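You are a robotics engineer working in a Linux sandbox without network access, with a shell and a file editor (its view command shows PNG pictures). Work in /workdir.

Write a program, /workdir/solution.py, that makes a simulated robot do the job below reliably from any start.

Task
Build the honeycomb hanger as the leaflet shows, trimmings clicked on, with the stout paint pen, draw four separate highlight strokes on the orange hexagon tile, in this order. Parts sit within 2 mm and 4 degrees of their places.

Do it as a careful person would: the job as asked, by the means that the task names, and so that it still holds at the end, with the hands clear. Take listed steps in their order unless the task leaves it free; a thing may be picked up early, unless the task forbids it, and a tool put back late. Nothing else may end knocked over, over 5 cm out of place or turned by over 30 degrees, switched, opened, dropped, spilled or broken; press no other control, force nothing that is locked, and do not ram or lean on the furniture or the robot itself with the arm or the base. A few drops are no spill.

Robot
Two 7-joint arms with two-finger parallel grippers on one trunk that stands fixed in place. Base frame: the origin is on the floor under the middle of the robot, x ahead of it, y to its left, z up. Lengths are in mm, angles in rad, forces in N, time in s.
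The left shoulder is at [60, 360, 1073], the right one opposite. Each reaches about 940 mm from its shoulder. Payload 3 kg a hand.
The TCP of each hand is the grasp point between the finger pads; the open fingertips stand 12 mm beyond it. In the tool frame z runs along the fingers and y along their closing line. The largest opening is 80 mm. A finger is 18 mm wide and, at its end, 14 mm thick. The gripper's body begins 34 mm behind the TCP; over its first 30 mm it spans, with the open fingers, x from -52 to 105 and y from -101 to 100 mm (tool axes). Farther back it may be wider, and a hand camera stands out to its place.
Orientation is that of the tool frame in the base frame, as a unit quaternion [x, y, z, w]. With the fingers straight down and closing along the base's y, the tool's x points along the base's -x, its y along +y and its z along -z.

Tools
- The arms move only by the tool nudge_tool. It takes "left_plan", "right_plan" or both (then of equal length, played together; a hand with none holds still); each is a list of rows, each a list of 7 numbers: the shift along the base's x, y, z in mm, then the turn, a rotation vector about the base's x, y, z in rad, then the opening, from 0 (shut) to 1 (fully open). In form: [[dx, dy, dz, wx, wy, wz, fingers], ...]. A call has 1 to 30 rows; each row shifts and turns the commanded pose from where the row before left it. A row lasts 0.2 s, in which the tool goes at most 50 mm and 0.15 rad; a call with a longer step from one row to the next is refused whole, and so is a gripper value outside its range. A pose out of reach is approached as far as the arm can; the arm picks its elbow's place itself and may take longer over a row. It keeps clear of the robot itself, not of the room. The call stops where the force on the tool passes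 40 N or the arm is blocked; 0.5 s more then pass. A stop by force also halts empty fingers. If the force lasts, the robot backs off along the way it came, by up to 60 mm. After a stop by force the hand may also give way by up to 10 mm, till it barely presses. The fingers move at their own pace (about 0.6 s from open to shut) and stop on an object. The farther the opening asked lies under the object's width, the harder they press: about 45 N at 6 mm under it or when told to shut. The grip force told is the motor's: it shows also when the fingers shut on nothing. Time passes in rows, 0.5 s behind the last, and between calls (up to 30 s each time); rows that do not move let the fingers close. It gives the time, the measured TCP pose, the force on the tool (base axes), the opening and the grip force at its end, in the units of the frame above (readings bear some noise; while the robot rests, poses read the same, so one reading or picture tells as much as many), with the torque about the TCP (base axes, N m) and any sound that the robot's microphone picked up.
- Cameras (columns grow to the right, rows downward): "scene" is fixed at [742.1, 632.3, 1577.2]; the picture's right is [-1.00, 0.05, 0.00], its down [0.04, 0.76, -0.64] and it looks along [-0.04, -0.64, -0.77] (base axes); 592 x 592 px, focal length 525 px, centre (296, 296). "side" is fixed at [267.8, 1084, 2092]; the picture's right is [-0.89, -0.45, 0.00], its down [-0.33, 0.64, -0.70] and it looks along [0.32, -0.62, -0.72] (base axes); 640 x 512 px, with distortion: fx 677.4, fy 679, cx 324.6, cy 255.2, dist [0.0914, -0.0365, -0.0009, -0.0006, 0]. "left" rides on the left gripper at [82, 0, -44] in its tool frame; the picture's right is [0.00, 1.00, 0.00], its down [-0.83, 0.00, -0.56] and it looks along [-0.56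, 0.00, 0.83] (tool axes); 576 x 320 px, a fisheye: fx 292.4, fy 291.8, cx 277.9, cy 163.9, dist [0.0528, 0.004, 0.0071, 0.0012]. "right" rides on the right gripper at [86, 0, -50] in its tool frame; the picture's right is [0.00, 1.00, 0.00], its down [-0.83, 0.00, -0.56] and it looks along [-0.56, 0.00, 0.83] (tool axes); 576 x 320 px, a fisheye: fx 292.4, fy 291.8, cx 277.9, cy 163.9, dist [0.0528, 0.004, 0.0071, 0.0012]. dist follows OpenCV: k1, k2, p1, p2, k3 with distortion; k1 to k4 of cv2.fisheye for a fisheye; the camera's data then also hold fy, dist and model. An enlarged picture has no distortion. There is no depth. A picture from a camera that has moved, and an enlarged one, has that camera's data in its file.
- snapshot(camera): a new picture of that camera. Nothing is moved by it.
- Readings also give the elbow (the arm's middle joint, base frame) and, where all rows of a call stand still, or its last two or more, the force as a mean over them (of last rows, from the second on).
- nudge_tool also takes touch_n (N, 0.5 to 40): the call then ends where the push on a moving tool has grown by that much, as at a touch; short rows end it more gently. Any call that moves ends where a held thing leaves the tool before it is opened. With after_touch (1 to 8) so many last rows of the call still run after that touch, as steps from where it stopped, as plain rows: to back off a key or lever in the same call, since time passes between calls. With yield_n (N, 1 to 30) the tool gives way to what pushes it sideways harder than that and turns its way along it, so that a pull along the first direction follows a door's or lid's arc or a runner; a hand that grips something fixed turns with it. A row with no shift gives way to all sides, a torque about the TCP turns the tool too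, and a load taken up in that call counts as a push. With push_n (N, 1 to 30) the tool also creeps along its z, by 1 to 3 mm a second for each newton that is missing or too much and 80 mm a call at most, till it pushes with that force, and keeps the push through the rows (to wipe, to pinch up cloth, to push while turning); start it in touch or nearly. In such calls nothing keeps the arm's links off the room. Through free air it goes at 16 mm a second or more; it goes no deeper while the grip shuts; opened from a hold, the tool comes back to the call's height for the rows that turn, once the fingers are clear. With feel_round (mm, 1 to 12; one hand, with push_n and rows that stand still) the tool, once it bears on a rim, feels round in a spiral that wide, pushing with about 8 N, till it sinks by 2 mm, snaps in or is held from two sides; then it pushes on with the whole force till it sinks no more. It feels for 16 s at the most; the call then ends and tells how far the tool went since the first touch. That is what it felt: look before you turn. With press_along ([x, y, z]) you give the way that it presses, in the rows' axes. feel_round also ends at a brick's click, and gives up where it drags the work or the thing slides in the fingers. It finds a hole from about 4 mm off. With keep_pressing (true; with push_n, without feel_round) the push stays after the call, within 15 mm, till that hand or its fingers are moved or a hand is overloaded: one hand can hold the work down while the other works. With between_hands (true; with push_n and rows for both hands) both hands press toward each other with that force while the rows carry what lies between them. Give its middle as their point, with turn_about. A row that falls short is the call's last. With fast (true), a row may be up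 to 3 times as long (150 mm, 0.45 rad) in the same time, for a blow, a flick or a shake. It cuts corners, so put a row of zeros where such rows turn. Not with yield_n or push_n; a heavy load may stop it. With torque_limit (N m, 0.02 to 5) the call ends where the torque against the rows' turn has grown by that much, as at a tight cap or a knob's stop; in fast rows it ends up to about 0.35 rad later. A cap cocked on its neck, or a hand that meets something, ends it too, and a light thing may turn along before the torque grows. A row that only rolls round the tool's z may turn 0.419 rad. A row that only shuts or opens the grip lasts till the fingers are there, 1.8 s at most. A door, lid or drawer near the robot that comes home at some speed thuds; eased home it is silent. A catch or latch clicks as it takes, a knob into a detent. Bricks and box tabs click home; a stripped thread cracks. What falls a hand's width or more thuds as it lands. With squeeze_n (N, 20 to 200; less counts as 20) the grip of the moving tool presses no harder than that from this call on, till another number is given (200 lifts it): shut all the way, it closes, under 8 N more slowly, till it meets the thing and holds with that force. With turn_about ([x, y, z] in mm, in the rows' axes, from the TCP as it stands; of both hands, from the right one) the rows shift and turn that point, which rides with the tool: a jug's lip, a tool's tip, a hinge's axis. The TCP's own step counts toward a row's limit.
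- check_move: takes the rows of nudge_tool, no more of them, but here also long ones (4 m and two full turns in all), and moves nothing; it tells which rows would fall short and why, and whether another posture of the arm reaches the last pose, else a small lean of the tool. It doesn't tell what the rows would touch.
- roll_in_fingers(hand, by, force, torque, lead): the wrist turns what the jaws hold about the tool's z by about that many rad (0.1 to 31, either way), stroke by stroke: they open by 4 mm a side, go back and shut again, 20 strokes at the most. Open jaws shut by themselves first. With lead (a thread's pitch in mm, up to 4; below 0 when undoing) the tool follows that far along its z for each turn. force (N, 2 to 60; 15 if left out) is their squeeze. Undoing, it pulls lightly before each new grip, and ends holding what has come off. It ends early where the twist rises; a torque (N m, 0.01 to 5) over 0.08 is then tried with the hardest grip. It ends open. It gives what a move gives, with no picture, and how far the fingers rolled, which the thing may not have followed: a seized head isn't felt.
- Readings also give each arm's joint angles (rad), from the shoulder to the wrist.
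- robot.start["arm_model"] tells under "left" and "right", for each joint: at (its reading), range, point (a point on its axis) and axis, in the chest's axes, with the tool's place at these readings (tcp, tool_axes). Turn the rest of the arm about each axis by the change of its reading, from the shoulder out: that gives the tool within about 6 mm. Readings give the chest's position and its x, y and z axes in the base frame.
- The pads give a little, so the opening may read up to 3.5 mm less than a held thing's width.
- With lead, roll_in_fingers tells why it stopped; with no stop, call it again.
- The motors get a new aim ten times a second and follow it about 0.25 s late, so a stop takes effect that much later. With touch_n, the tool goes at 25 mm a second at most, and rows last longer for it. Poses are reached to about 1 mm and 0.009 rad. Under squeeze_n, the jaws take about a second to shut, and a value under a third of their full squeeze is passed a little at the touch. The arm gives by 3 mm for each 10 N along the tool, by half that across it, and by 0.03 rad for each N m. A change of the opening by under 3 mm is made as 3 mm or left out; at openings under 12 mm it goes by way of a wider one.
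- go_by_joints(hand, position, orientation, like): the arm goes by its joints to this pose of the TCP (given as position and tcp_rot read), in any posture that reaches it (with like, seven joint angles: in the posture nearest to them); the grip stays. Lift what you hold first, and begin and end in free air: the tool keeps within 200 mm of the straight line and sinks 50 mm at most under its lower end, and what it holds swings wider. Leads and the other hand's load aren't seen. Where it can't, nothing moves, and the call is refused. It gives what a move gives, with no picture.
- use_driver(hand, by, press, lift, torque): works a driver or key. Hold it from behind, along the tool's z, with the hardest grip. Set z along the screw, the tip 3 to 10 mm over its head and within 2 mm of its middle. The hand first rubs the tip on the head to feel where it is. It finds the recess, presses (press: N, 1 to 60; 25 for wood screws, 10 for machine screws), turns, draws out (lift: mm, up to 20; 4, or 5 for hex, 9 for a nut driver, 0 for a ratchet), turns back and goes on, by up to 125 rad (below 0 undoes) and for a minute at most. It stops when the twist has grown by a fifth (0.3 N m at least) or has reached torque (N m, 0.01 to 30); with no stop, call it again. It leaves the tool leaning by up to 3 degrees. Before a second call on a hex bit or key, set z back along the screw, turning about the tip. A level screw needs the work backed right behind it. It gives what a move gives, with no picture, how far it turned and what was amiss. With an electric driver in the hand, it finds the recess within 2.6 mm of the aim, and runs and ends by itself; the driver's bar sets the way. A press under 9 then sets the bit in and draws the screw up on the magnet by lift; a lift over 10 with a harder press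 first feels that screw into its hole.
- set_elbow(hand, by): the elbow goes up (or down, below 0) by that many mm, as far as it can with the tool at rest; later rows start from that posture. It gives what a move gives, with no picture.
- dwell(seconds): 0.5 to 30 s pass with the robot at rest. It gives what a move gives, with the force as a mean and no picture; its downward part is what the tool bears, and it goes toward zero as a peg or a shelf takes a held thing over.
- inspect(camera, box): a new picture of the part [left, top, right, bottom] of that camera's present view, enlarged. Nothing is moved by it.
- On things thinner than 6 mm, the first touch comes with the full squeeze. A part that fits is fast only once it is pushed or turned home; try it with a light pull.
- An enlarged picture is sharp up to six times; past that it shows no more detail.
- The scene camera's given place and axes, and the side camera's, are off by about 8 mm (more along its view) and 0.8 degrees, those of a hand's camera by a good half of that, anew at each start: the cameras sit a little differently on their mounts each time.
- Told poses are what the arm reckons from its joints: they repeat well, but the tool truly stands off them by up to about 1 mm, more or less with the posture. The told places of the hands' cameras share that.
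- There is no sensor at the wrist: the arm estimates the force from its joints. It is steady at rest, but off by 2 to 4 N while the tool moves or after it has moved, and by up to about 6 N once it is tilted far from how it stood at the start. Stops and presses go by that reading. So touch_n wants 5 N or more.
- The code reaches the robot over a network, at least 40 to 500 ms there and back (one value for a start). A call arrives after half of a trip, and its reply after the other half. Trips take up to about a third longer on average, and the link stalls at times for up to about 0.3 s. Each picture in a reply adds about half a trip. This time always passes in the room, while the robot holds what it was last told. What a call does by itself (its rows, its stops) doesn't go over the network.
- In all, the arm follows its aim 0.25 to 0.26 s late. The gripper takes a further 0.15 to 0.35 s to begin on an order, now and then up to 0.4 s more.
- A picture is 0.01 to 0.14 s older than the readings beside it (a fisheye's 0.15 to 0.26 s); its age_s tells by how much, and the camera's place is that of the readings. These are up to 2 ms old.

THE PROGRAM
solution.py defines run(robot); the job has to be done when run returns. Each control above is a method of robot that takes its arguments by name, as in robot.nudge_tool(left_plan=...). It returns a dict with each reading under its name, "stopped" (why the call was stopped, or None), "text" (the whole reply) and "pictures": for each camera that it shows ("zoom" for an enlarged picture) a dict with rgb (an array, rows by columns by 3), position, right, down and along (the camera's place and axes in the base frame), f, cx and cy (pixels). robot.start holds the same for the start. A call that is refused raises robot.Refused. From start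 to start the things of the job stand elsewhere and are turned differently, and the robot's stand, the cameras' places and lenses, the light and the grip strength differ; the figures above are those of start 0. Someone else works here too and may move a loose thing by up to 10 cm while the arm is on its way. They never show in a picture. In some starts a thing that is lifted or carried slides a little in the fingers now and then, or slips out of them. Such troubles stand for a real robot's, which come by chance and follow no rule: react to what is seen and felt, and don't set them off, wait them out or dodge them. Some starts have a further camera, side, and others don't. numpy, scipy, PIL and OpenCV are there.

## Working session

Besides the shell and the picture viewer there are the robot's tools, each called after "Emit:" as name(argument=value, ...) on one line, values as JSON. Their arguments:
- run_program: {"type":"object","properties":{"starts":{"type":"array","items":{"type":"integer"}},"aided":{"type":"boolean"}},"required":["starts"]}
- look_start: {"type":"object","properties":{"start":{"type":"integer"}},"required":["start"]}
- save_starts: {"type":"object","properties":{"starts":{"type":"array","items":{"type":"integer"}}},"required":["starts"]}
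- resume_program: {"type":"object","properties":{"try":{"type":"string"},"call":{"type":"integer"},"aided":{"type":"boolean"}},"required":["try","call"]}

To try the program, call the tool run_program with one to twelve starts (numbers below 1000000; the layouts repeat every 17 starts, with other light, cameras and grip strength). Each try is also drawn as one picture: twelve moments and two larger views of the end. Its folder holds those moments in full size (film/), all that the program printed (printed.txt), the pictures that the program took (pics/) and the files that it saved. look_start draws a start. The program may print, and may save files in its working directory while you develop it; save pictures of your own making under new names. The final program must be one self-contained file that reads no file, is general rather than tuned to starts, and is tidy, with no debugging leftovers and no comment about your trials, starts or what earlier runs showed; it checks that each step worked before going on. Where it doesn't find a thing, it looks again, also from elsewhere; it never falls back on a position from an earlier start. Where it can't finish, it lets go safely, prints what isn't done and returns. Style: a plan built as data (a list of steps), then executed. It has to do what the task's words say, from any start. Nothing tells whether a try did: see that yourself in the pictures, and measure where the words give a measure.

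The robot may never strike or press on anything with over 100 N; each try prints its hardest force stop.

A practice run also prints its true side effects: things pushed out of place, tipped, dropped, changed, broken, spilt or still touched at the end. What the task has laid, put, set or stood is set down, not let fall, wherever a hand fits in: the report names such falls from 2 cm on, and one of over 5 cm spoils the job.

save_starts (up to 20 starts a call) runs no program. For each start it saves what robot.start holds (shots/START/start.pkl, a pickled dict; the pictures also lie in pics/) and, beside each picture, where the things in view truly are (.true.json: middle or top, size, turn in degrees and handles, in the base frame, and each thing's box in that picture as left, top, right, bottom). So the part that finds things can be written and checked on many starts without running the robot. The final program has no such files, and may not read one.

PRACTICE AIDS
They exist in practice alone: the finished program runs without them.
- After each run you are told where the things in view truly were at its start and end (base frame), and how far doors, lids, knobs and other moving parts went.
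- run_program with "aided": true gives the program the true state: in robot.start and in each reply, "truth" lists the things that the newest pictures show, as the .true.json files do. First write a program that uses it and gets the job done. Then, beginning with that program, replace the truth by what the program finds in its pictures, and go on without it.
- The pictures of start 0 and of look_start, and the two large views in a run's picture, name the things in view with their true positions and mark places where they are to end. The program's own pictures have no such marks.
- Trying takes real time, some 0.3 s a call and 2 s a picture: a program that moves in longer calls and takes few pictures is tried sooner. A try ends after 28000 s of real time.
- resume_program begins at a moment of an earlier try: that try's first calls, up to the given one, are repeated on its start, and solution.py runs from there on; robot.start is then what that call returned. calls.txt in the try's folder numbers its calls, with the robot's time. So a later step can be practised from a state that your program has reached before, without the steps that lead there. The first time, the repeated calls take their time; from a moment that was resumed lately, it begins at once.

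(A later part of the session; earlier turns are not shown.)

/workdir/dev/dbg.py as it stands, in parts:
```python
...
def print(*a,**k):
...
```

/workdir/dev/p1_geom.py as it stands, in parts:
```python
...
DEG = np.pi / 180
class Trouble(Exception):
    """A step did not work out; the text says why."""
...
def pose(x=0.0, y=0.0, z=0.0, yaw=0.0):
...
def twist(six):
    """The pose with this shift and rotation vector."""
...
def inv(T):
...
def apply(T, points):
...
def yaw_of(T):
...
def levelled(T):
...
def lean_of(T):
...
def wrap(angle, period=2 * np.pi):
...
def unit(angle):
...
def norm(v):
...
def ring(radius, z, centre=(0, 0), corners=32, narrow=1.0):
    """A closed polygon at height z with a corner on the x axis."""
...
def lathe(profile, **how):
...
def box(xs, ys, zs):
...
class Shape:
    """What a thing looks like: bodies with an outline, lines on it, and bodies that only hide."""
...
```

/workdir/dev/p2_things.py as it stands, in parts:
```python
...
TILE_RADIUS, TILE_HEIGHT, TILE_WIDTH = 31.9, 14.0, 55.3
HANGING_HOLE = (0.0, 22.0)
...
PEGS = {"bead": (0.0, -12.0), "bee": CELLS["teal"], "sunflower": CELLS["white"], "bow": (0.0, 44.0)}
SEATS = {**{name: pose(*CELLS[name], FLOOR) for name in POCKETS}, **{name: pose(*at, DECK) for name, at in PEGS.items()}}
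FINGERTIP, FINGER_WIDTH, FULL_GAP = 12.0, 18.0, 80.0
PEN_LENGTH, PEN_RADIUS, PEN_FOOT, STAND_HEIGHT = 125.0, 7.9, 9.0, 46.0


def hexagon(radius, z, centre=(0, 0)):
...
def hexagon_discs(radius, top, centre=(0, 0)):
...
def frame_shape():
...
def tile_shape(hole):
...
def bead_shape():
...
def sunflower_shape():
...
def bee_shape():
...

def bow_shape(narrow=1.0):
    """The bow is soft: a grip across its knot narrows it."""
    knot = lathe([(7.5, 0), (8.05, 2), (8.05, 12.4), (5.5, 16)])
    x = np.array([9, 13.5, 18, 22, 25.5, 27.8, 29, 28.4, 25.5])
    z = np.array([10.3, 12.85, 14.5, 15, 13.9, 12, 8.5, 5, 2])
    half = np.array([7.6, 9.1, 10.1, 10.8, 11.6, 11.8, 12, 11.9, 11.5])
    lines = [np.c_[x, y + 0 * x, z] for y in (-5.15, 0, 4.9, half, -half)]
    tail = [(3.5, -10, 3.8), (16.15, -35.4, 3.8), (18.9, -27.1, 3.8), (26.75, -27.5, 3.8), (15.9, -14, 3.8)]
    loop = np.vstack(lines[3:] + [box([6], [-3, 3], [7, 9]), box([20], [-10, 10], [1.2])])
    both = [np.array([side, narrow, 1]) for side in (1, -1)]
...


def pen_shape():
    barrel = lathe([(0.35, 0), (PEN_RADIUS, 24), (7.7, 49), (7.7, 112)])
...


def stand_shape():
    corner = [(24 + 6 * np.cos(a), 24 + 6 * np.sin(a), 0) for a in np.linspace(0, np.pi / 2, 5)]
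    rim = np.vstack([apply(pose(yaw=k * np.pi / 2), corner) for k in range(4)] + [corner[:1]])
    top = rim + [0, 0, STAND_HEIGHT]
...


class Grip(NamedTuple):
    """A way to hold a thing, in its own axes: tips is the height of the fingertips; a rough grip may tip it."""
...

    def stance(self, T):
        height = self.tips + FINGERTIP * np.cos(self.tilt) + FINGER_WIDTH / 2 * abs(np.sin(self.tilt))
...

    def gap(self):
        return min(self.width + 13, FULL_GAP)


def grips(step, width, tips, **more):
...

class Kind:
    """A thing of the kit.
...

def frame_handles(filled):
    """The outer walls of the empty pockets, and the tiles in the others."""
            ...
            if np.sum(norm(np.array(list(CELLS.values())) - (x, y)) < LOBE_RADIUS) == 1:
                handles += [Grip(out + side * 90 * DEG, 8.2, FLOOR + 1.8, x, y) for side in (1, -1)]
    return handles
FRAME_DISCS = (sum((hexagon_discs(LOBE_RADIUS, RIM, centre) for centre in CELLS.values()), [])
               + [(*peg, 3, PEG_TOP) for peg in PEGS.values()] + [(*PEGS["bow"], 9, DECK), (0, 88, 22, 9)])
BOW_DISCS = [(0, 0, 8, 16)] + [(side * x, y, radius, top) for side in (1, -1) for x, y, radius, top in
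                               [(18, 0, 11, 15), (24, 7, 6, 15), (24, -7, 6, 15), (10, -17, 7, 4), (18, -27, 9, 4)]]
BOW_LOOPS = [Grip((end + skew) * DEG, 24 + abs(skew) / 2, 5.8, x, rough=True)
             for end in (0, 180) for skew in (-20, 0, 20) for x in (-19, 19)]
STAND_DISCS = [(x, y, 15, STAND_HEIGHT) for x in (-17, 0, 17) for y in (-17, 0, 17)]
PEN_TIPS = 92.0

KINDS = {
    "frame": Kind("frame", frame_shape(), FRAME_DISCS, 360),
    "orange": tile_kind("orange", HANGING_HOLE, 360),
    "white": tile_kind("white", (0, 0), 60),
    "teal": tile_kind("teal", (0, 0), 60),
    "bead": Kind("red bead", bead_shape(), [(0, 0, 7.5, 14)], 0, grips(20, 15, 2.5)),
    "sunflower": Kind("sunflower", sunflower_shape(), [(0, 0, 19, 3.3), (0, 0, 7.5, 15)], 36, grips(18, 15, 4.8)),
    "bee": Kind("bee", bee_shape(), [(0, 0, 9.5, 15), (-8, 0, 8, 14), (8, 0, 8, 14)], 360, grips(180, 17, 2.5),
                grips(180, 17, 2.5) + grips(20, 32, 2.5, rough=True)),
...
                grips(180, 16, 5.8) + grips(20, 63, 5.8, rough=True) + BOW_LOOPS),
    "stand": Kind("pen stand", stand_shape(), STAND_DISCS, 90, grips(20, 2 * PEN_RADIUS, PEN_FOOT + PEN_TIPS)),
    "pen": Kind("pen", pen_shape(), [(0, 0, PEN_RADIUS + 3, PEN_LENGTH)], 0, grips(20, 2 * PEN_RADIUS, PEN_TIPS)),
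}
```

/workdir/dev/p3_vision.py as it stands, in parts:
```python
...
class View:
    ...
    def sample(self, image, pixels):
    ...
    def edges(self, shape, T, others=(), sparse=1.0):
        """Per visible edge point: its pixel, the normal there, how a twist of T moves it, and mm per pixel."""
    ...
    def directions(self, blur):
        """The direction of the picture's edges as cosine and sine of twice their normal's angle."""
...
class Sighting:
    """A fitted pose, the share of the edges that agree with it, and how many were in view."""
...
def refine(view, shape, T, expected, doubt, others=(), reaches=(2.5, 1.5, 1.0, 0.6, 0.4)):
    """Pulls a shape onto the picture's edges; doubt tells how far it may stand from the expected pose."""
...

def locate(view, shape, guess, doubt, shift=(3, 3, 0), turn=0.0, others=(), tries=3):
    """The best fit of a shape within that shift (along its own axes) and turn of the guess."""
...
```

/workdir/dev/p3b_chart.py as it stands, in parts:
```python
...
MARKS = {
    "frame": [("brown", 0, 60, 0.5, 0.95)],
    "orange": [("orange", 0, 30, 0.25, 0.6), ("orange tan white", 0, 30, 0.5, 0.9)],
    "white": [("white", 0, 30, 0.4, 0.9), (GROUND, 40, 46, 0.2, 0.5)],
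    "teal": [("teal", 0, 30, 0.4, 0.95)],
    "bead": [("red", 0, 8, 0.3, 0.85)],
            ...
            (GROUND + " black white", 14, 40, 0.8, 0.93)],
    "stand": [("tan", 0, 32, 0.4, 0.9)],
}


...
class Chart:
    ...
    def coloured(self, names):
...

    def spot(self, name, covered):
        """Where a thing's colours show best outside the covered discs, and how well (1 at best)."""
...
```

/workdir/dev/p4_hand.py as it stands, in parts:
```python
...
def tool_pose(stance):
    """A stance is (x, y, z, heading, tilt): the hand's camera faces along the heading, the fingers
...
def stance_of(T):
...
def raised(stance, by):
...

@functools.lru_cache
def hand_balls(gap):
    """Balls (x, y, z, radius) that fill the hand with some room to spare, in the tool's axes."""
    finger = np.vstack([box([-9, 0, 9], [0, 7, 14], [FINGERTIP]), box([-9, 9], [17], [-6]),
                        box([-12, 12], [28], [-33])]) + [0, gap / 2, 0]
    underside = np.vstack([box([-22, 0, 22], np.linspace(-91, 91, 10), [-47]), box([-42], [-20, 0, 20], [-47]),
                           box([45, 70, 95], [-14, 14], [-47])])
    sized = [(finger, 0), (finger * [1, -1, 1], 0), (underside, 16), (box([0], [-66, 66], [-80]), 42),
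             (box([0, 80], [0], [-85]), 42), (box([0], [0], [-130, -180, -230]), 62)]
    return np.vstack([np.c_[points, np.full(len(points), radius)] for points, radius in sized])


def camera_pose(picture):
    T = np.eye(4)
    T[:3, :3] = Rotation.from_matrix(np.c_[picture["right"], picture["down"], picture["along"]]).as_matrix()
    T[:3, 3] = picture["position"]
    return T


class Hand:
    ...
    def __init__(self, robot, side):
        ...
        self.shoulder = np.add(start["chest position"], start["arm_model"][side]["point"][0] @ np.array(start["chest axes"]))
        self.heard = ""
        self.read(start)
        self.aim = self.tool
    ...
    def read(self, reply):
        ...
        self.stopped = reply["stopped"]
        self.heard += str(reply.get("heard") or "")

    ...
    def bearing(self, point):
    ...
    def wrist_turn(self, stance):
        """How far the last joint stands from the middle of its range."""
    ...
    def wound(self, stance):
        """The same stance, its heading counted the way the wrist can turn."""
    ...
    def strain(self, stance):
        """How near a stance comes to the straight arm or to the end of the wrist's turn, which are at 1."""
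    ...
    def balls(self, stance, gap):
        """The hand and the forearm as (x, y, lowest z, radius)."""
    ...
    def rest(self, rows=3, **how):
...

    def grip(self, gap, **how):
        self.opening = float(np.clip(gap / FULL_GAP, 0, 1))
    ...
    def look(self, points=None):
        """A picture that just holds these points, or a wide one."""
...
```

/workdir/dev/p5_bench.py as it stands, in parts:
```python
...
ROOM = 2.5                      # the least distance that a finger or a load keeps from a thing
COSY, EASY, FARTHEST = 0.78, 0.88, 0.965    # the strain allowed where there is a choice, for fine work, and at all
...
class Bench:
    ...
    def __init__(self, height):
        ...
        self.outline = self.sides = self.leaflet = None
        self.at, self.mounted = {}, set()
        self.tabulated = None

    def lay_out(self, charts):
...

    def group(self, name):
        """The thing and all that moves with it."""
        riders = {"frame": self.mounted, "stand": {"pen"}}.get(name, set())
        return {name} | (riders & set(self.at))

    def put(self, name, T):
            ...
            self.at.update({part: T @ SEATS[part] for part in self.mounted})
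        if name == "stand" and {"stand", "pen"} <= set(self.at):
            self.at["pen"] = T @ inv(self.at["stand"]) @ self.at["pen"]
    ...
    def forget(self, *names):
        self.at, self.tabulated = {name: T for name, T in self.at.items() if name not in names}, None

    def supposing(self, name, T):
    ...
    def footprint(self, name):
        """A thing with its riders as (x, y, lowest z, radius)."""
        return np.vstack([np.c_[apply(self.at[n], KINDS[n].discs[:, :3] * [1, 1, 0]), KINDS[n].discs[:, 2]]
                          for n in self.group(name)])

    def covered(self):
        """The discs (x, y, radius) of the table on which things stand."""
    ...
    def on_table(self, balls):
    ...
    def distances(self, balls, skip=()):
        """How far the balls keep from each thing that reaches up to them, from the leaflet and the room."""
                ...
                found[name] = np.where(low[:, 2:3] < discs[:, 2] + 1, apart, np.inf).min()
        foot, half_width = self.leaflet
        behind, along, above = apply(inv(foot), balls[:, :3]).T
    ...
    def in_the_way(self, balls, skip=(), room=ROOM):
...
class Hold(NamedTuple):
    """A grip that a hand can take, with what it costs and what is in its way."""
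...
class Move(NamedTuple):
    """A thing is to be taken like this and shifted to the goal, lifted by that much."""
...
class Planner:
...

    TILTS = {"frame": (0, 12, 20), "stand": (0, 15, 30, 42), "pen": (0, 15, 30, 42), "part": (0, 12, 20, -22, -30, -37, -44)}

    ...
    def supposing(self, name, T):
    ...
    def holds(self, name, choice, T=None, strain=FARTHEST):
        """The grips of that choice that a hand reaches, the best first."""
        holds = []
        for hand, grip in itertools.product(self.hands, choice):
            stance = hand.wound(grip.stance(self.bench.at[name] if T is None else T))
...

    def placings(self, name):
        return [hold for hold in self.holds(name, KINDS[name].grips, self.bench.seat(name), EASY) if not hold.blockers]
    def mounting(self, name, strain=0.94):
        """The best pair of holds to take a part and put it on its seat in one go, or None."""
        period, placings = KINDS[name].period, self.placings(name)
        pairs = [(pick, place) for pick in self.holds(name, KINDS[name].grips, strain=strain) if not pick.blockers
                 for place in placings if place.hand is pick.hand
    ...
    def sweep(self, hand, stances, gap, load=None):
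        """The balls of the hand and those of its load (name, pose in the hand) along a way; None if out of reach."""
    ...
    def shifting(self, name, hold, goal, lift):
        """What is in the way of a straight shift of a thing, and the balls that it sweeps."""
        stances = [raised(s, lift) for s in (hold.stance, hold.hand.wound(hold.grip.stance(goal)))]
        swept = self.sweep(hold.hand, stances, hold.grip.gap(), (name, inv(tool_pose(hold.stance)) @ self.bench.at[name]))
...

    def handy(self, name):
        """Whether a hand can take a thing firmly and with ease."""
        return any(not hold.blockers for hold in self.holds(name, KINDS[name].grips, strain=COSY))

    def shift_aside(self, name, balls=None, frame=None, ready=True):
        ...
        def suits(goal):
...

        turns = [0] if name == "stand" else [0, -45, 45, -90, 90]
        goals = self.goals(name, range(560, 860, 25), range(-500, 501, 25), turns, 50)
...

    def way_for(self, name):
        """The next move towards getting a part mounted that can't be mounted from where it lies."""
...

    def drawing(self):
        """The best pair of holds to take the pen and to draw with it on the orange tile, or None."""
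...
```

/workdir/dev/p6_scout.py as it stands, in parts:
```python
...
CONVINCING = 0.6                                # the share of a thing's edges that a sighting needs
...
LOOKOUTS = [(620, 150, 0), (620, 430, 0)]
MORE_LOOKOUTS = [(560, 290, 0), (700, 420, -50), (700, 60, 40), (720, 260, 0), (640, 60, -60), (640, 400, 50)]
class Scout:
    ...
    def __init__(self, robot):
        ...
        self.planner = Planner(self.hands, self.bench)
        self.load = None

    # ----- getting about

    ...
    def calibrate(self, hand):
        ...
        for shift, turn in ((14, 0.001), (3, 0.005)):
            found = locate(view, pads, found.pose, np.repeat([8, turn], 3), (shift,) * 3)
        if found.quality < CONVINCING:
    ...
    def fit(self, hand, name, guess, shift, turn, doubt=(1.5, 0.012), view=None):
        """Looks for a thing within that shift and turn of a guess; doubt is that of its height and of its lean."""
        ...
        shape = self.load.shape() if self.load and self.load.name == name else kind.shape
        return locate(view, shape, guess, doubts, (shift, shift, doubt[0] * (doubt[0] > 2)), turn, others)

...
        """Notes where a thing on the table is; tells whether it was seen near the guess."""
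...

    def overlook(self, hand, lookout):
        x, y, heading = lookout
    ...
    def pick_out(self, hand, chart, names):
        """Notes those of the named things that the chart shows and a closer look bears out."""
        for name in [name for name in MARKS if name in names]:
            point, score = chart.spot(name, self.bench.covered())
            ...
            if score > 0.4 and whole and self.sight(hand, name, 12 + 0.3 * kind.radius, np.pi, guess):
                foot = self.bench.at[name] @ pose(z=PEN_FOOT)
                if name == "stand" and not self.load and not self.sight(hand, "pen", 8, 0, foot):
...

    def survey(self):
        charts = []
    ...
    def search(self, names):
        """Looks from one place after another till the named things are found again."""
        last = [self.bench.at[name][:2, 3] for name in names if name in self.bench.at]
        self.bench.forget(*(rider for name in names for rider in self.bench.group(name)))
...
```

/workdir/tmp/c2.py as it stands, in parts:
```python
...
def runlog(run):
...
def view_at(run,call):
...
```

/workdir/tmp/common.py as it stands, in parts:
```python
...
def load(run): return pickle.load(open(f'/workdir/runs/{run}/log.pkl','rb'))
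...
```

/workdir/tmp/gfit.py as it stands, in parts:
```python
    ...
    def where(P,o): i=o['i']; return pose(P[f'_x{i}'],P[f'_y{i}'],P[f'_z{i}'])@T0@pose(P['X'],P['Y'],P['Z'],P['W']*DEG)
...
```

```bash
cd /workdir; python3 - <<'E'
s=open('dev/p2_things.py').read()
a=s.index('def bow_shape'); b=s.index('def pen_shape')
s=s[:a]+'''@functools.lru_cache
def bow_shape(narrow=1.0):
    """The bow is soft: a grip across its knot narrows it."""
    x = np.array([9, 13.7, 17.6, 20.9, 25.5, 27.8, 29, 28.2, 25.9])
    z = np.array([10.3, 12.85, 14.5, 14.6, 13.9, 12, 8.5, 5, 2.4])
    half = np.array([7.6, 9.1, 9.95, 10.55, 11.35, 11.8, 12, 11.8, 11.5])
    hems = [np.c_[x, y, z] for y in (half, -half)]
    stripes = [np.c_[x, y + 0 * x, z][4 * (abs(y) > 9):] for y in (-10, -5, 0, 5, 10)]
    checks = [box([x], ys, [z]) for x, z in ((17.6, 14.5), (25.96, 13.5), (28.85, 7.85)) for ys in ((-9.5, -5.3), (0.3, 4.7))]
    tail = np.c_[[3.5, 16.15, 18.9, 26.75, 15.9], [-10, -35, -27.1, -27.5, -14], np.full(5, 3.8)]
    loop = np.vstack(hems + [box([6], [-3, 3], [7, 9]), box([20], [-10, 10], [1.2])])
    both = [np.array([side, narrow, 1]) for side in (1, -1)]
    lines = [line * side for line in hems + stripes + checks + [tail] for side in both]
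    return Shape([lathe([(8.05, 2), (8.05, 12.4), (5.1, 16.6)], narrow=narrow)], lines + [ring(5.1, 16.6, narrow=narrow)],
                 [loop * side for side in both], step=0.9)


'''+s[b:]
open('dev/p2_things.py','w').write(s)
E
cd tmp; cat > b7.py <<'E'
from c2 import *
for run in ('025_start42','026_start34','026_start35','026_start37','026_start38','026_start41'):
    L,_=runlog(run); seen=set()
    for k,e in enumerate(L):
        if e.get('name')=='bow' and 'line_up' in e['tag'] and e['call'] not in seen:
            seen.add(e['call']); v,e=view_at(run,e['call']); fr=[f for f in L[k:] if f.get('name')=='frame'][0]
            g=locate(v,bow_shape(1.0 if e['gap']>13 else (e['gap']+1)/16),e['guess'],np.array([4,4,.7,.02,.02,.1]),(4,4,0),.15)
            R=pose(yaw=-stance_of(e['tool'])[3])[:3,:3]; ef=R@((fr['pose']@SEATS['bow'])[:3,3]-(fr['truth']@SEATS['bow'])[:3,3])
            print(run,e['gap'],round(g.quality,2),'old',R@(e['pose'][:3,3]-e['truth'][:3,3])-ef,'new',R@(g.pose[:3,3]-e['truth'][:3,3])-ef,'held',(inv(e['tool'])@g.pose)[:3,3],round(lean_of(g.pose)/DEG,1))
E
python3 b7.py
```

```text
025_start42 14.4 0.88 old [-1.03  0.93  0.13] new [ 1.21  0.79 -1.2 ] held [-1.12  0.   18.19] 0.7
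026_start34 14.4 0.87 old [-0.5   0.19  0.51] new [ 1.75  0.18 -0.99] held [-0.1   0.24 18.08] 0.5
026_start34 14.8 0.87 old [-0.62  0.68  0.27] new [-0.3   0.79 -0.05] held [ 0.98  0.3  17.46] 0.9
026_start35 14.4 0.88 old [-0.94 -0.05  0.14] new [ 1.01  0.01 -1.17] held [-0.37  0.12 17.5 ] 0.9
026_start35 15.0 0.87 old [0.91 0.61 0.16] new [0.52 0.78 0.23] held [ 0.87  0.19 16.78] 0.1
026_start37 14.7 0.87 old [0.73 1.29 1.22] new [1.36 1.38 0.73] held [-0.38  0.22 17.64] 2.8
026_start38 14.5 0.87 old [-1.68 -0.93  0.96] new [-0.05 -0.95 -0.18] held [-0.25 -0.27 16.95] 0.4
026_start38 15.0 0.88 old [ 0.6  -0.27 -0.09] new [ 0.16 -0.43 -0.07] held [ 0.58 -0.3  16.51] 0.5
026_start41 13.6 0.87 old [-3.53 -2.07  1.85] new [ 0.71 -1.64 -0.93] held [-0.59 -0.18 19.37] 0.6
026_start41 14.3 0.86 old [-1.9  -1.17  2.07] new [-0.42 -1.09  1.03] held [ 1.06 -0.38 18.48] 1.6
026_start41 14.6 0.88 old [-0.69 -1.46  0.72] new [ 0.1  -1.46  0.06] held [ 0.61 -0.33 18.76] 1.1
026_start41 14.6 0.89 old [-1.13 -1.33  0.54] new [-0.16 -1.31 -0.23] held [ 0.42 -0.3  18.87] 0.7
```

```bash
cd /workdir; python3 - <<'E'
def sub(f,a,b,n=1):
    s=open(f).read(); assert s.count(a)>=1,(f,a); open(f,'w').write(s.replace(a,b) if n==0 else s.replace(a,b,n))
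def cut(f,a,b,new):
    s=open(f).read(); i=s.index(a); j=s.index(b,i) if b else len(s); open(f,'w').write(s[:i]+new+s[j:])
f='dev/p2_things.py'
cut(f,'    def stance(self, T):','    def gap(self):','''    def across(self, T):
        """The line along which the fingers close on the thing at this pose."""
        return T[:3, :2] @ unit(self.heading + 90 * DEG)

    def stance(self, T):
        x, y, _ = self.across(T)
        above = FINGERTIP * np.cos(self.tilt) + FINGER_WIDTH / 2 * abs(np.sin(self.tilt)) - BITE
        return np.r_[apply(T, [self.x, self.y, self.tips + BITE]) + [0, 0, above], np.arctan2(-x, y), self.tilt]

    def pitch(self, T):
        """The tilt at which the fingers would point along the thing's own axis."""
        return np.arctan2(-T[:2, 2] @ unit(self.stance(T)[3]), T[2, 2])

    def landing(self, T, goal):
        """The stance that brings the thing from its pose to the goal, as far as the hand can tilt over the table."""
        tilt = self.tilt + wrap(self.pitch(goal) - self.pitch(T))
        return self._replace(tilt=np.clip(tilt, min(TILT_RANGE[0], self.tilt), max(TILT_RANGE[1], self.tilt))).stance(goal)

''')
sub(f,'FINGERTIP, FINGER_WIDTH, FULL_GAP = 12.0, 18.0, 80.0\n','''FINGERTIP, FINGER_WIDTH, FULL_GAP = 12.0, 18.0, 80.0
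BITE = 5.0                              # how far the fingertips reach below the place that they pinch
TILT_RANGE = (-44 * DEG, 20 * DEG)      # beyond it the hand's body or its camera would meet the table
''')
cut(f,'class Kind:','def frame_handles','''def attitudes(leans, step):
    """Turns that tip a thing by each of these angles, towards all sides in steps of that angle."""
    return [pose(yaw=side) @ twist([0, 0, 0, lean * DEG, 0, 0]) for lean in leans
            for side in np.linspace(0, 2 * np.pi, max(1, round(360 * np.sin(lean * DEG) / step)), endpoint=False)]


class Kind:
    """A thing of the kit.

    discs: (x, y, radius, top) of upright cylinders that it fills, which reach down by depth at the most.
    period: the turn after which it looks the same (0 if round).  tumbles: the attitudes that it may fall into.
    grips serve to mount it, handles to shift it on the table, and pinches to pick it up after a fall.
    """

    def __init__(self, title, shape, discs, period, grips=(), handles=(), pinches=(), tumbles=(), depth=np.inf):
        self.title, self.shape, self.period, self.tumbles = title, shape, period * DEG, tumbles
        self.grips, self.handles, self.pinches = grips, handles or grips, pinches or handles or grips
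        discs = np.array(discs, float)
        self.radii, self.heads = discs[:, 2], discs[:, [0, 1, 3]]
        self.feet = np.c_[discs[:, :2], np.maximum(discs[:, 3] - depth, 0)]
        self.radius, self.height = max(norm(discs[:, :2]) + self.radii), discs[:, 3].max()
        self.hull = np.vstack([ring(r, z, (x, y), corners=6) for x, y, r, top in discs for z in (0, top)])

    def discs(self, T):
        """Upright cylinders (x, y, lowest z, radius, highest z) that hold it at this pose."""
        feet, heads = apply(T, self.feet), apply(T, self.heads)
        slant = self.radii * np.sin(lean_of(T))
        return np.c_[(feet + heads)[:, :2] / 2, np.minimum(feet, heads)[:, 2] - slant,
                     self.radii + norm((heads - feet)[:, :2]) / 2, np.maximum(feet, heads)[:, 2] + slant]

    def middle(self, T):
        return apply(T, [0, 0, self.height / 2])


def tile_kind(colour, hole, period):
    pinches = [Grip(heading, TILE_WIDTH, tips, *aside * unit(heading), rough=True)
               for heading in np.arange(0, 360, 60) * DEG for aside in (0, -9, 9) for tips in (2.0, 5.0, 8.0)]
    return Kind(colour + " tile", tile_shape(hole), hexagon_discs(TILE_RADIUS, TILE_HEIGHT), period,
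                grips(60, TILE_WIDTH, 7.5), grips(60, TILE_WIDTH, 2.5), pinches, attitudes(range(0, 51, 10), 10))


''')
cut(f,'PEN_TIPS = 92.0',None,'''PEN_TIPS = 92.0
PEN_DISCS = [(0, 0, PEN_RADIUS + 3, top) for top in np.arange(1, 11) * PEN_LENGTH / 10]
PEN_PINCHES = [Grip(side * 90 * DEG - 90 * DEG + 90 * DEG, 2 * PEN_RADIUS, tips) for side in (1, -1) for tips in (PEN_TIPS, 77, 62, 47, 32)]
PEN_LYING = pose(z=PEN_RADIUS) @ twist([0, 0, 0, 90 * DEG, 0, 0]) @ pose(z=-PEN_LENGTH / 2)
ANY_WAY_UP = attitudes(range(0, 181, 18), 18)

KINDS = {
    "frame": Kind("frame", frame_shape(), FRAME_DISCS, 360),
    "orange": tile_kind("orange", HANGING_HOLE, 360),
    "white": tile_kind("white", (0, 0), 60),
    "teal": tile_kind("teal", (0, 0), 60),
    "bead": Kind("red bead", bead_shape(), [(0, 0, 7.5, 14)], 0, grips(20, 15, 2.5), pinches=grips(15, 15, 2.5),
                 tumbles=ANY_WAY_UP),
    "sunflower": Kind("sunflower", sunflower_shape(), [(0, 0, 19, 3.3), (0, 0, 7.5, 15)], 36, grips(18, 15, 4.8),
                      tumbles=ANY_WAY_UP),
    "bee": Kind("bee", bee_shape(), [(0, 0, 9.5, 15), (-8, 0, 8, 14), (8, 0, 8, 14)], 360, grips(180, 17, 2.5),
                grips(180, 17, 2.5) + grips(18, 32, 2.5, rough=True), tumbles=ANY_WAY_UP),
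    "bow": Kind("bow", bow_shape(), BOW_DISCS, 360, grips(180, 16, 5.8),
                grips(180, 16, 5.8) + grips(18, 63, 5.8, rough=True) + BOW_LOOPS, tumbles=attitudes(range(0, 61, 12), 12)),
    "stand": Kind("pen stand", stand_shape(), STAND_DISCS, 90, grips(20, 2 * PEN_RADIUS, PEN_FOOT + PEN_TIPS)),
    "pen": Kind("pen", pen_shape(), PEN_DISCS, 0, grips(20, 2 * PEN_RADIUS, PEN_TIPS), pinches=PEN_PINCHES,
                tumbles=attitudes(range(50, 131, 8), 4), depth=PEN_LENGTH / 10),
}
''')
sub(f,'side * 90 * DEG - 90 * DEG + 90 * DEG','side * 90 * DEG')

f='dev/p3_vision.py'
cut(f,'def locate(',None,'''def locate(view, shape, guesses, doubt, shift=(3, 3, 0), turn=0.0, others=(), tries=3):
    """The best fit of a shape within that shift, and that turn about its own z, of one of the guesses."""
    pixels, _, _, scale = view.edges(shape, guesses[0], others)
    if len(pixels) < 15:
        return Sighting(guesses[0])
    size = norm(pixels - pixels.mean(0)).mean() * scale.mean()
    grain = max(1.0, 2 * scale.mean(), max(shift) / 12)
    field = view.directions(0.5 * grain / scale.mean())
    shifts = box(*(np.linspace(-s, s, 2 * round(s / g) + 1) for s, g in zip(shift, (grain, grain, 2 * grain))))

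    def best_shift(T):
        at, normal, motion, _ = view.edges(shape, T, others, sparse=max(1, len(pixels) / 130))
        if len(at) < 8:
            return -1, T
        wanted = np.c_[normal[:, 0] ** 2 - normal[:, 1] ** 2, 2 * normal[:, 0] * normal[:, 1]]
        moved = at[:, None] + (shifts @ T[:3, :3]) @ motion[:, :, :3].transpose(0, 2, 1)
        score = np.einsum("nsk,nk->s", view.sample(field, moved), wanted) / len(at)
        return score.max(), pose(*shifts[score.argmax()]) @ T

    peaks = []
    for guess in guesses:
        starts = [best_shift(guess @ pose(yaw=yaw)) for yaw in np.linspace(-turn, turn, 2 * round(turn * size / grain) + 1)]
        peaks += [s for k, s in enumerate(starts) if s[0] >= max(n[0] for n in starts[max(0, k - 2):k + 3])]
    reaches = grain * np.array([1.5, 1.2, 0.8, 0.6, 0.4])
    sightings = [refine(view, shape, T, T, doubt, others, reaches) for _, T in sorted(peaks, key=lambda s: -s[0])[:tries]]
    return max(sightings, key=lambda s: s.quality)
''')

f='dev/p3b_chart.py'
sub(f,'''    "stand": [("tan", 0, 32, 0.4, 0.9)],
''','''    "stand": [("tan", 0, 32, 0.4, 0.9)],
    "pen": [("black", 0, 7, 0.15, 0.6), ("black", 0, 32, 0.03, 0.2)],
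''')
cut(f,'    def spot(self',None,'''    def spot(self, name, covered, near=None):
        """Where a thing's colours show best outside the covered discs, and how well (1 at best).

        A thing that fell near a known place may lie on others; the rest have bare table round them.
        """
        score = np.ones(self.colour.shape, np.float32)
        if near is not None:
            score /= 1 + (norm(self.points[..., :2] - near[:2]) / 200) ** 2
        for x, y, radius in covered:
            score[norm(self.points[..., :2] - (x, y)) < radius] = 0
        for colours, inner, outer, least, usual in MARKS[name]:
            if near is None or "table" not in colours:
                steps = np.arange(-int(outer / self.CELL), int(outer / self.CELL) + 1) * self.CELL
                radius = np.hypot(steps, steps[:, None])
                kernel = ((radius >= inner) & (radius <= outer)).astype(np.float32)
                found = cv2.filter2D(self.coloured(colours).astype(np.float32), -1, kernel / kernel.sum())
                least = least if near is None else least / 2
                score = score * np.clip((found - least) / (usual - least), 0, 1)
        best = np.unravel_index(cv2.GaussianBlur(score, (0, 0), 2).argmax(), score.shape)
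        return self.points[best], score[best]
''')

f='dev/p4_hand.py'
sub(f,'''        self.heard = ""
        for k in range''','''        for k in range''')
sub(f,'''        self.heard = ""
        self.read(start)''','''        self.clicks = 0
        self.read(start)''')
sub(f,'''        self.heard += str(reply.get("heard") or "")''','''        self.clicks += any(sound in str(reply.get("heard")) for sound in ("snap", "click"))''')
sub(f,'''    def grip(self, gap, **how):''','''    def settle_grip(self):
        """Waits till the fingers have stopped moving."""
        for _ in range(6):
            before = self.gap
            self.rest()
            if abs(self.gap - before) < 0.25:
                break

    def grip(self, gap, **how):''')

f='dev/p5_bench.py'
sub(f,'''    def group(self, name):
        """The thing and all that moves with it."""
        riders = {"frame": self.mounted, "stand": {"pen"}}.get(name, set())
        return {name} | (riders & set(self.at))
''','''    def askew(self, name, T=None):
        """Whether a thing lies tipped or on top of others, as after a fall."""
        T = self.at[name] if T is None else T
        if name == "pen":
            return lean_of(T) > 10 * DEG
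        return name not in self.mounted and (lean_of(T) > 5 * DEG or name in SEATS and T[2, 3] > self.height + 6)

    def group(self, name):
        """The thing and all that moves with it."""
        riders = {"frame": self.mounted, "stand": {"pen"}}.get(name, set())
        return {name} | {rider for rider in riders if rider in self.at and not self.askew(rider)}
''')
sub(f,'''        if name == "stand" and {"stand", "pen"} <= set(self.at):''','''        if name == "stand" and name in self.at and "pen" in self.group(name):''')
cut(f,'''        return np.vstack([np.c_[apply(self.at[n]''','    def covered','''        return np.vstack([KINDS[n].discs(self.at[n])[:, :4] for n in self.group(name)])

''')
cut(f,'''            self.tabulated = {name''','''        foot, half_width''','''            self.tabulated = {name: KINDS[name].discs(T) for name, T in self.at.items()}
        found = {}
        for name, discs in self.tabulated.items():
            low = balls[balls[:, 2] < discs[:, 4].max() + 1]
            if name not in skip and len(low):
                apart = cdist(low[:, :2], discs[:, :2]) - low[:, 3:] - discs[:, 3]
                found[name] = np.where(low[:, 2:3] < discs[:, 4] + 1, apart, np.inf).min()
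''')
sub(f,'''        self.at, self.mounted = {}, set()
''','''        self.at, self.mounted = {}, set()
        self.shunned = []
''')
cut(f,'''        holds = []
        for hand, grip in''','    def placings','''        T, holds = self.bench.at[name] if T is None else T, []
        for hand, grip in itertools.product(self.hands, choice):
            stance = hand.wound(grip.stance(T))
            if hand.strain(stance) < strain:
                apart = self.bench.distances(hand.balls(stance, grip.gap()), self.bench.group(name))
                failures = sum(norm((stance - failed) * [1, 1, 1, 40, 40]) < 12 for failed in self.bench.shunned)
                cost = (300 * max(0, hand.strain(stance) - 0.7) + 8 * abs(hand.wrist_turn(stance))
                        + 3 * max(0, 15 - min(apart.values())) + 90 * abs(grip.tilt - grip.pitch(T))
                        + 100 * grip.rough + 150 * failures)
                holds.append(Hold(cost, hand, grip, stance, {n for n in apart if apart[n] < ROOM}))
        return sorted(holds, key=lambda hold: hold.cost)

    def handles(self, name):
        kind, tilts = KINDS[name], self.TILTS.get(name, self.TILTS["part"])
        choice = frame_handles(self.bench.mounted) if name == "frame" else kind.handles
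        if self.bench.askew(name):
            rises = [(grip, abs(grip.across(self.bench.at[name])[2])) for grip in kind.pinches]
            choice = [grip for grip, rise in rises if rise < 0.3 and grip.tips + rise * grip.width / 2 < kind.height - 3.5]
            tilts = self.TILTS["part"]
        return self.holds(name, [grip._replace(tilt=tilt * DEG) for grip in choice for tilt in tilts])

''')
sub(f,'(0, 12, 20, -22, -30, -37, -44)','(0, 12, 20, -12, -22, -30, -37, -44)')
sub(f,'''        period, placings = KINDS[name].period, self.placings(name)
''','''        period, placings = KINDS[name].period, [] if self.bench.askew(name) else self.placings(name)
''')
cut(f,'''        stances = [raised(s, lift) for s in (hold''','    def handy','''        ends = [hold.stance, hold.hand.wound(hold.grip.landing(self.bench.at[name], goal))]
        stances = [raised(end, max(ends[0][2], ends[1][2]) + lift - end[2]) for end in ends]
        swept = self.sweep(hold.hand, stances, hold.grip.gap(), (name, inv(tool_pose(hold.stance)) @ self.bench.at[name]))
        if not swept or not self.bench.on_table(swept[1] * [1, 1, 1, 0.5]):
            return {"reach"}, None
        swept = np.vstack([swept[0], swept[1] + [0, 0, 0, 4], *(hold.hand.balls(end, hold.grip.gap()) for end in ends)])
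        return self.bench.in_the_way(swept, self.bench.group(name)), swept

    def goals(self, name, xs, ys, turns, per_turn):
        """Poses at rest on a grid, each with how far the thing would have to go."""
        T, at_rest = self.bench.at[name], PEN_LYING if name == "pen" else np.eye(4)
        here = KINDS[name].middle(T)[:2]
        return sorted(((norm(here - (x, y)) + per_turn * abs(turn), pose(x, y, self.bench.height, yaw_of(T) + turn) @ at_rest)
                       for x, y, turn in box(xs, ys, np.array(turns) * DEG)), key=lambda goal: goal[0])

    def shift_to(self, name, goals, suits=lambda goal: True):
        """A move that takes a thing to the first of these goals that is free and suits, or None."""
        T, askew = self.bench.at[name], self.bench.askew(name)
        holds = [hold for hold in self.handles(name) if not hold.blockers]
        for goal in goals if holds else ():
            there = self.bench.supposing(name, goal)
            footprint = there.footprint(name)
            if there.in_the_way(footprint, there.group(name), 18) or not there.on_table(footprint + [0, 0, 0, 15]):
                continue
            able = [hold for hold in holds[:60] if hold.hand.strain(hold.grip.landing(T, goal)) < FARTHEST][:8]
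            if able and suits(goal):
                for lift, hold in itertools.product((32, 48) if askew else (0, 30), able):
                    barred = lift and not askew and (hold.grip.rough or name == "stand")
                    if not (barred or self.shifting(name, hold, goal, lift)[0]):
                        return Move(name, hold, goal, lift)
        return None

''')
sub(f,'''        return any(not hold.blockers for hold in self.holds(name, KINDS[name].grips, strain=COSY))''','''        if self.bench.askew(name):
            return name == "pen" and bool(self.standing_up(COSY))
        return any(not hold.blockers for hold in self.holds(name, KINDS[name].grips, strain=COSY))''')
cut(f,'''        turns = [0] if name == "stand"''','    def way_for','''        goals = [T for _, T in self.goals(name, range(560, 860, 25), range(-500, 501, 25), (0, -45, 45, -90, 90), 50)]
        if name == "stand":
            # Dragged by its pen, the stand turns till a corner leads; along its diagonals it keeps its turn.
            T = self.bench.at[name]
            goals = [T @ pose(*far * unit((corner + aside) * DEG))
                     for far in range(40, 300, 20) for aside in (0, -12, 12) for corner in range(45, 360, 90)]
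        near = [T for T in goals if any(norm(T[:2, 3] - hand.shoulder[:2]) < 780 for hand in self.hands)]
        return self.shift_to(name, near[:900], suits)

''')
sub(f,'''    def drawing(self):''','''    def standing_up(self, strain=EASY):
        """Pairs of a hold on the fallen pen and the stance in which it then stands in its stand, the best first."""
        foot, pairs = self.bench.at["stand"] @ pose(z=PEN_FOOT), []
        for hold in self.handles("pen"):
            hand, tilt = hold.hand, hold.grip.tilt - hold.grip.pitch(self.bench.at["pen"])
            if hold.grip.tips == PEN_TIPS and not hold.blockers and -71 * DEG < tilt < 54 * DEG and hand.strain(hold.stance) < strain:
                held = inv(tool_pose(hold.stance)) @ self.bench.at["pen"]
                for yaw in np.arange(0, 360, 20) * DEG:
                    stance = hand.wound(stance_of(foot @ pose(yaw=yaw) @ inv(held)))
                    if hand.strain(stance) < strain and not self.bench.in_the_way(hand.balls(stance, hold.grip.gap()), {"pen"}):
                        astray = abs(wrap(stance[3] - hand.bearing(stance) - np.pi * (tilt < 0)))
                        pairs.append((hold.cost + 60 * astray, hold, stance))
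        return [pair[1:] for pair in sorted(pairs, key=lambda pair: pair[0])]

    def drawing(self):''')

f='dev/p6_scout.py'
sub(f,'locate(view, pads, found.pose,','locate(view, pads, [found.pose],')
sub(f,'return locate(view, shape, guess, doubts,','return locate(view, shape, [guess], doubts,')
cut(f,'    def sight(self','    def overlook','''    def note(self, name, found, least=CONVINCING):
        """Takes a sighting as the thing's pose if it is good enough, and tells whether it is."""
        upright = lean_of(found.pose) < 5 * DEG
        if found.quality < least or not (upright or KINDS[name].tumbles):
            return False
        self.bench.put(name, levelled(found.pose) if upright and name != "pen" else found.pose)
        if name == "frame":
            self.bench.height = found.pose[2, 3]
        return True

    def sight(self, hand, name, shift, turn, guess=None, view=None):
        """Notes where a thing is; tells whether it was seen near the guess."""
        guess = self.bench.at[name] if guess is None else guess
        doubt = (8, 0.15) if self.bench.askew(name, guess) else (1.5, 0.04 if name == "pen" else 0.012)
        return self.note(name, self.fit(hand, name, guess, shift, turn, doubt, view))

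    def sight_fallen(self, hand, name, point):
        """Looks for a thing in any attitude where the table's point is seen."""
        kind, eye = KINDS[name], (hand.tool @ hand.mount)[:3, 3]
        middle = point + (eye - point) * 15 / (eye[2] - point[2])
        span = max(kind.radius, kind.height / 2) + 22
        view = hand.look(middle + ring(span, 0))
        guesses = [pose(*middle) @ attitude @ pose(z=-kind.height / 2) for attitude in kind.tumbles]
        doubt = np.array([15, 15, 15, 0.2, 0.2, 0.2 if kind.period else 0.001])
        found = locate(view, kind.shape, guesses, doubt, (18, 18, 0), kind.period / 2, tries=24)
        return self.note(name, found, 0.7)

''')
sub(f,'for name in [name for name in MARKS if name in names]:','for name in [name for name in MARKS if name in names and name != "pen"]:')
cut(f,'''                foot = self.bench.at[name] @ pose(z=PEN_FOOT)''','    def survey','''                if name == "stand" and "pen" not in self.bench.at and not self.load:
                    if not self.sight(hand, "pen", 8, 0, self.bench.at[name] @ pose(z=PEN_FOOT)):
                        self.bench.forget(name)

    def pick_out_fallen(self, hand, chart, name, near):
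        """Tries the likeliest places at which the chart shows the colours of a thing that fell."""
        tried = [(*T[:2, 3], 0.7 * KINDS[other].radius) for other, T in self.bench.at.items() if other in PEGS]
        for _ in range(3):
            point, score = chart.spot(name, tried, near)
            if score < 0.1 or self.sight_fallen(hand, name, point):
                return
            tried.append((*point[:2], 25))

''')
cut(f,'''        last = [self.bench.at[name]''',None,'''        last = {name: KINDS[name].middle(self.bench.at[name]) for name in names if name in self.bench.at}
        self.bench.forget(*(rider for name in names for rider in self.bench.group(name)))
        for lookouts in (LOOKOUTS, MORE_LOOKOUTS):
            places = [(hand, lookout) for hand in ([self.load.hand] if self.load else self.hands) for lookout in lookouts]
            places.sort(key=lambda p: min((abs(at[1] - p[0].sign * p[1][1]) for at in last.values()), default=0))
            for hand, lookout in places:
                missing = set(names) - set(self.bench.at)
                if missing:
                    chart = self.overlook(hand, lookout)
                    self.pick_out(hand, chart, missing - self.fallen)
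                    for name in missing & self.fallen:
                        self.pick_out_fallen(hand, chart, name, last.get(name, hand.tool[:3, 3]))
        missing = set(names) - set(self.bench.at)
        if missing:
            raise Trouble("not found: " + ", ".join(KINDS[name].title for name in sorted(missing)))
''')
sub(f,'''        self.load = None
''','''        self.load = None
        self.fallen = set()     # the things that may have tipped over
''')
E
grep -h "heard" runs/026*/debug.txt | sed 's/.*heard/heard/' | sort | uniq -c
```

```text
     20 heard: snap
```

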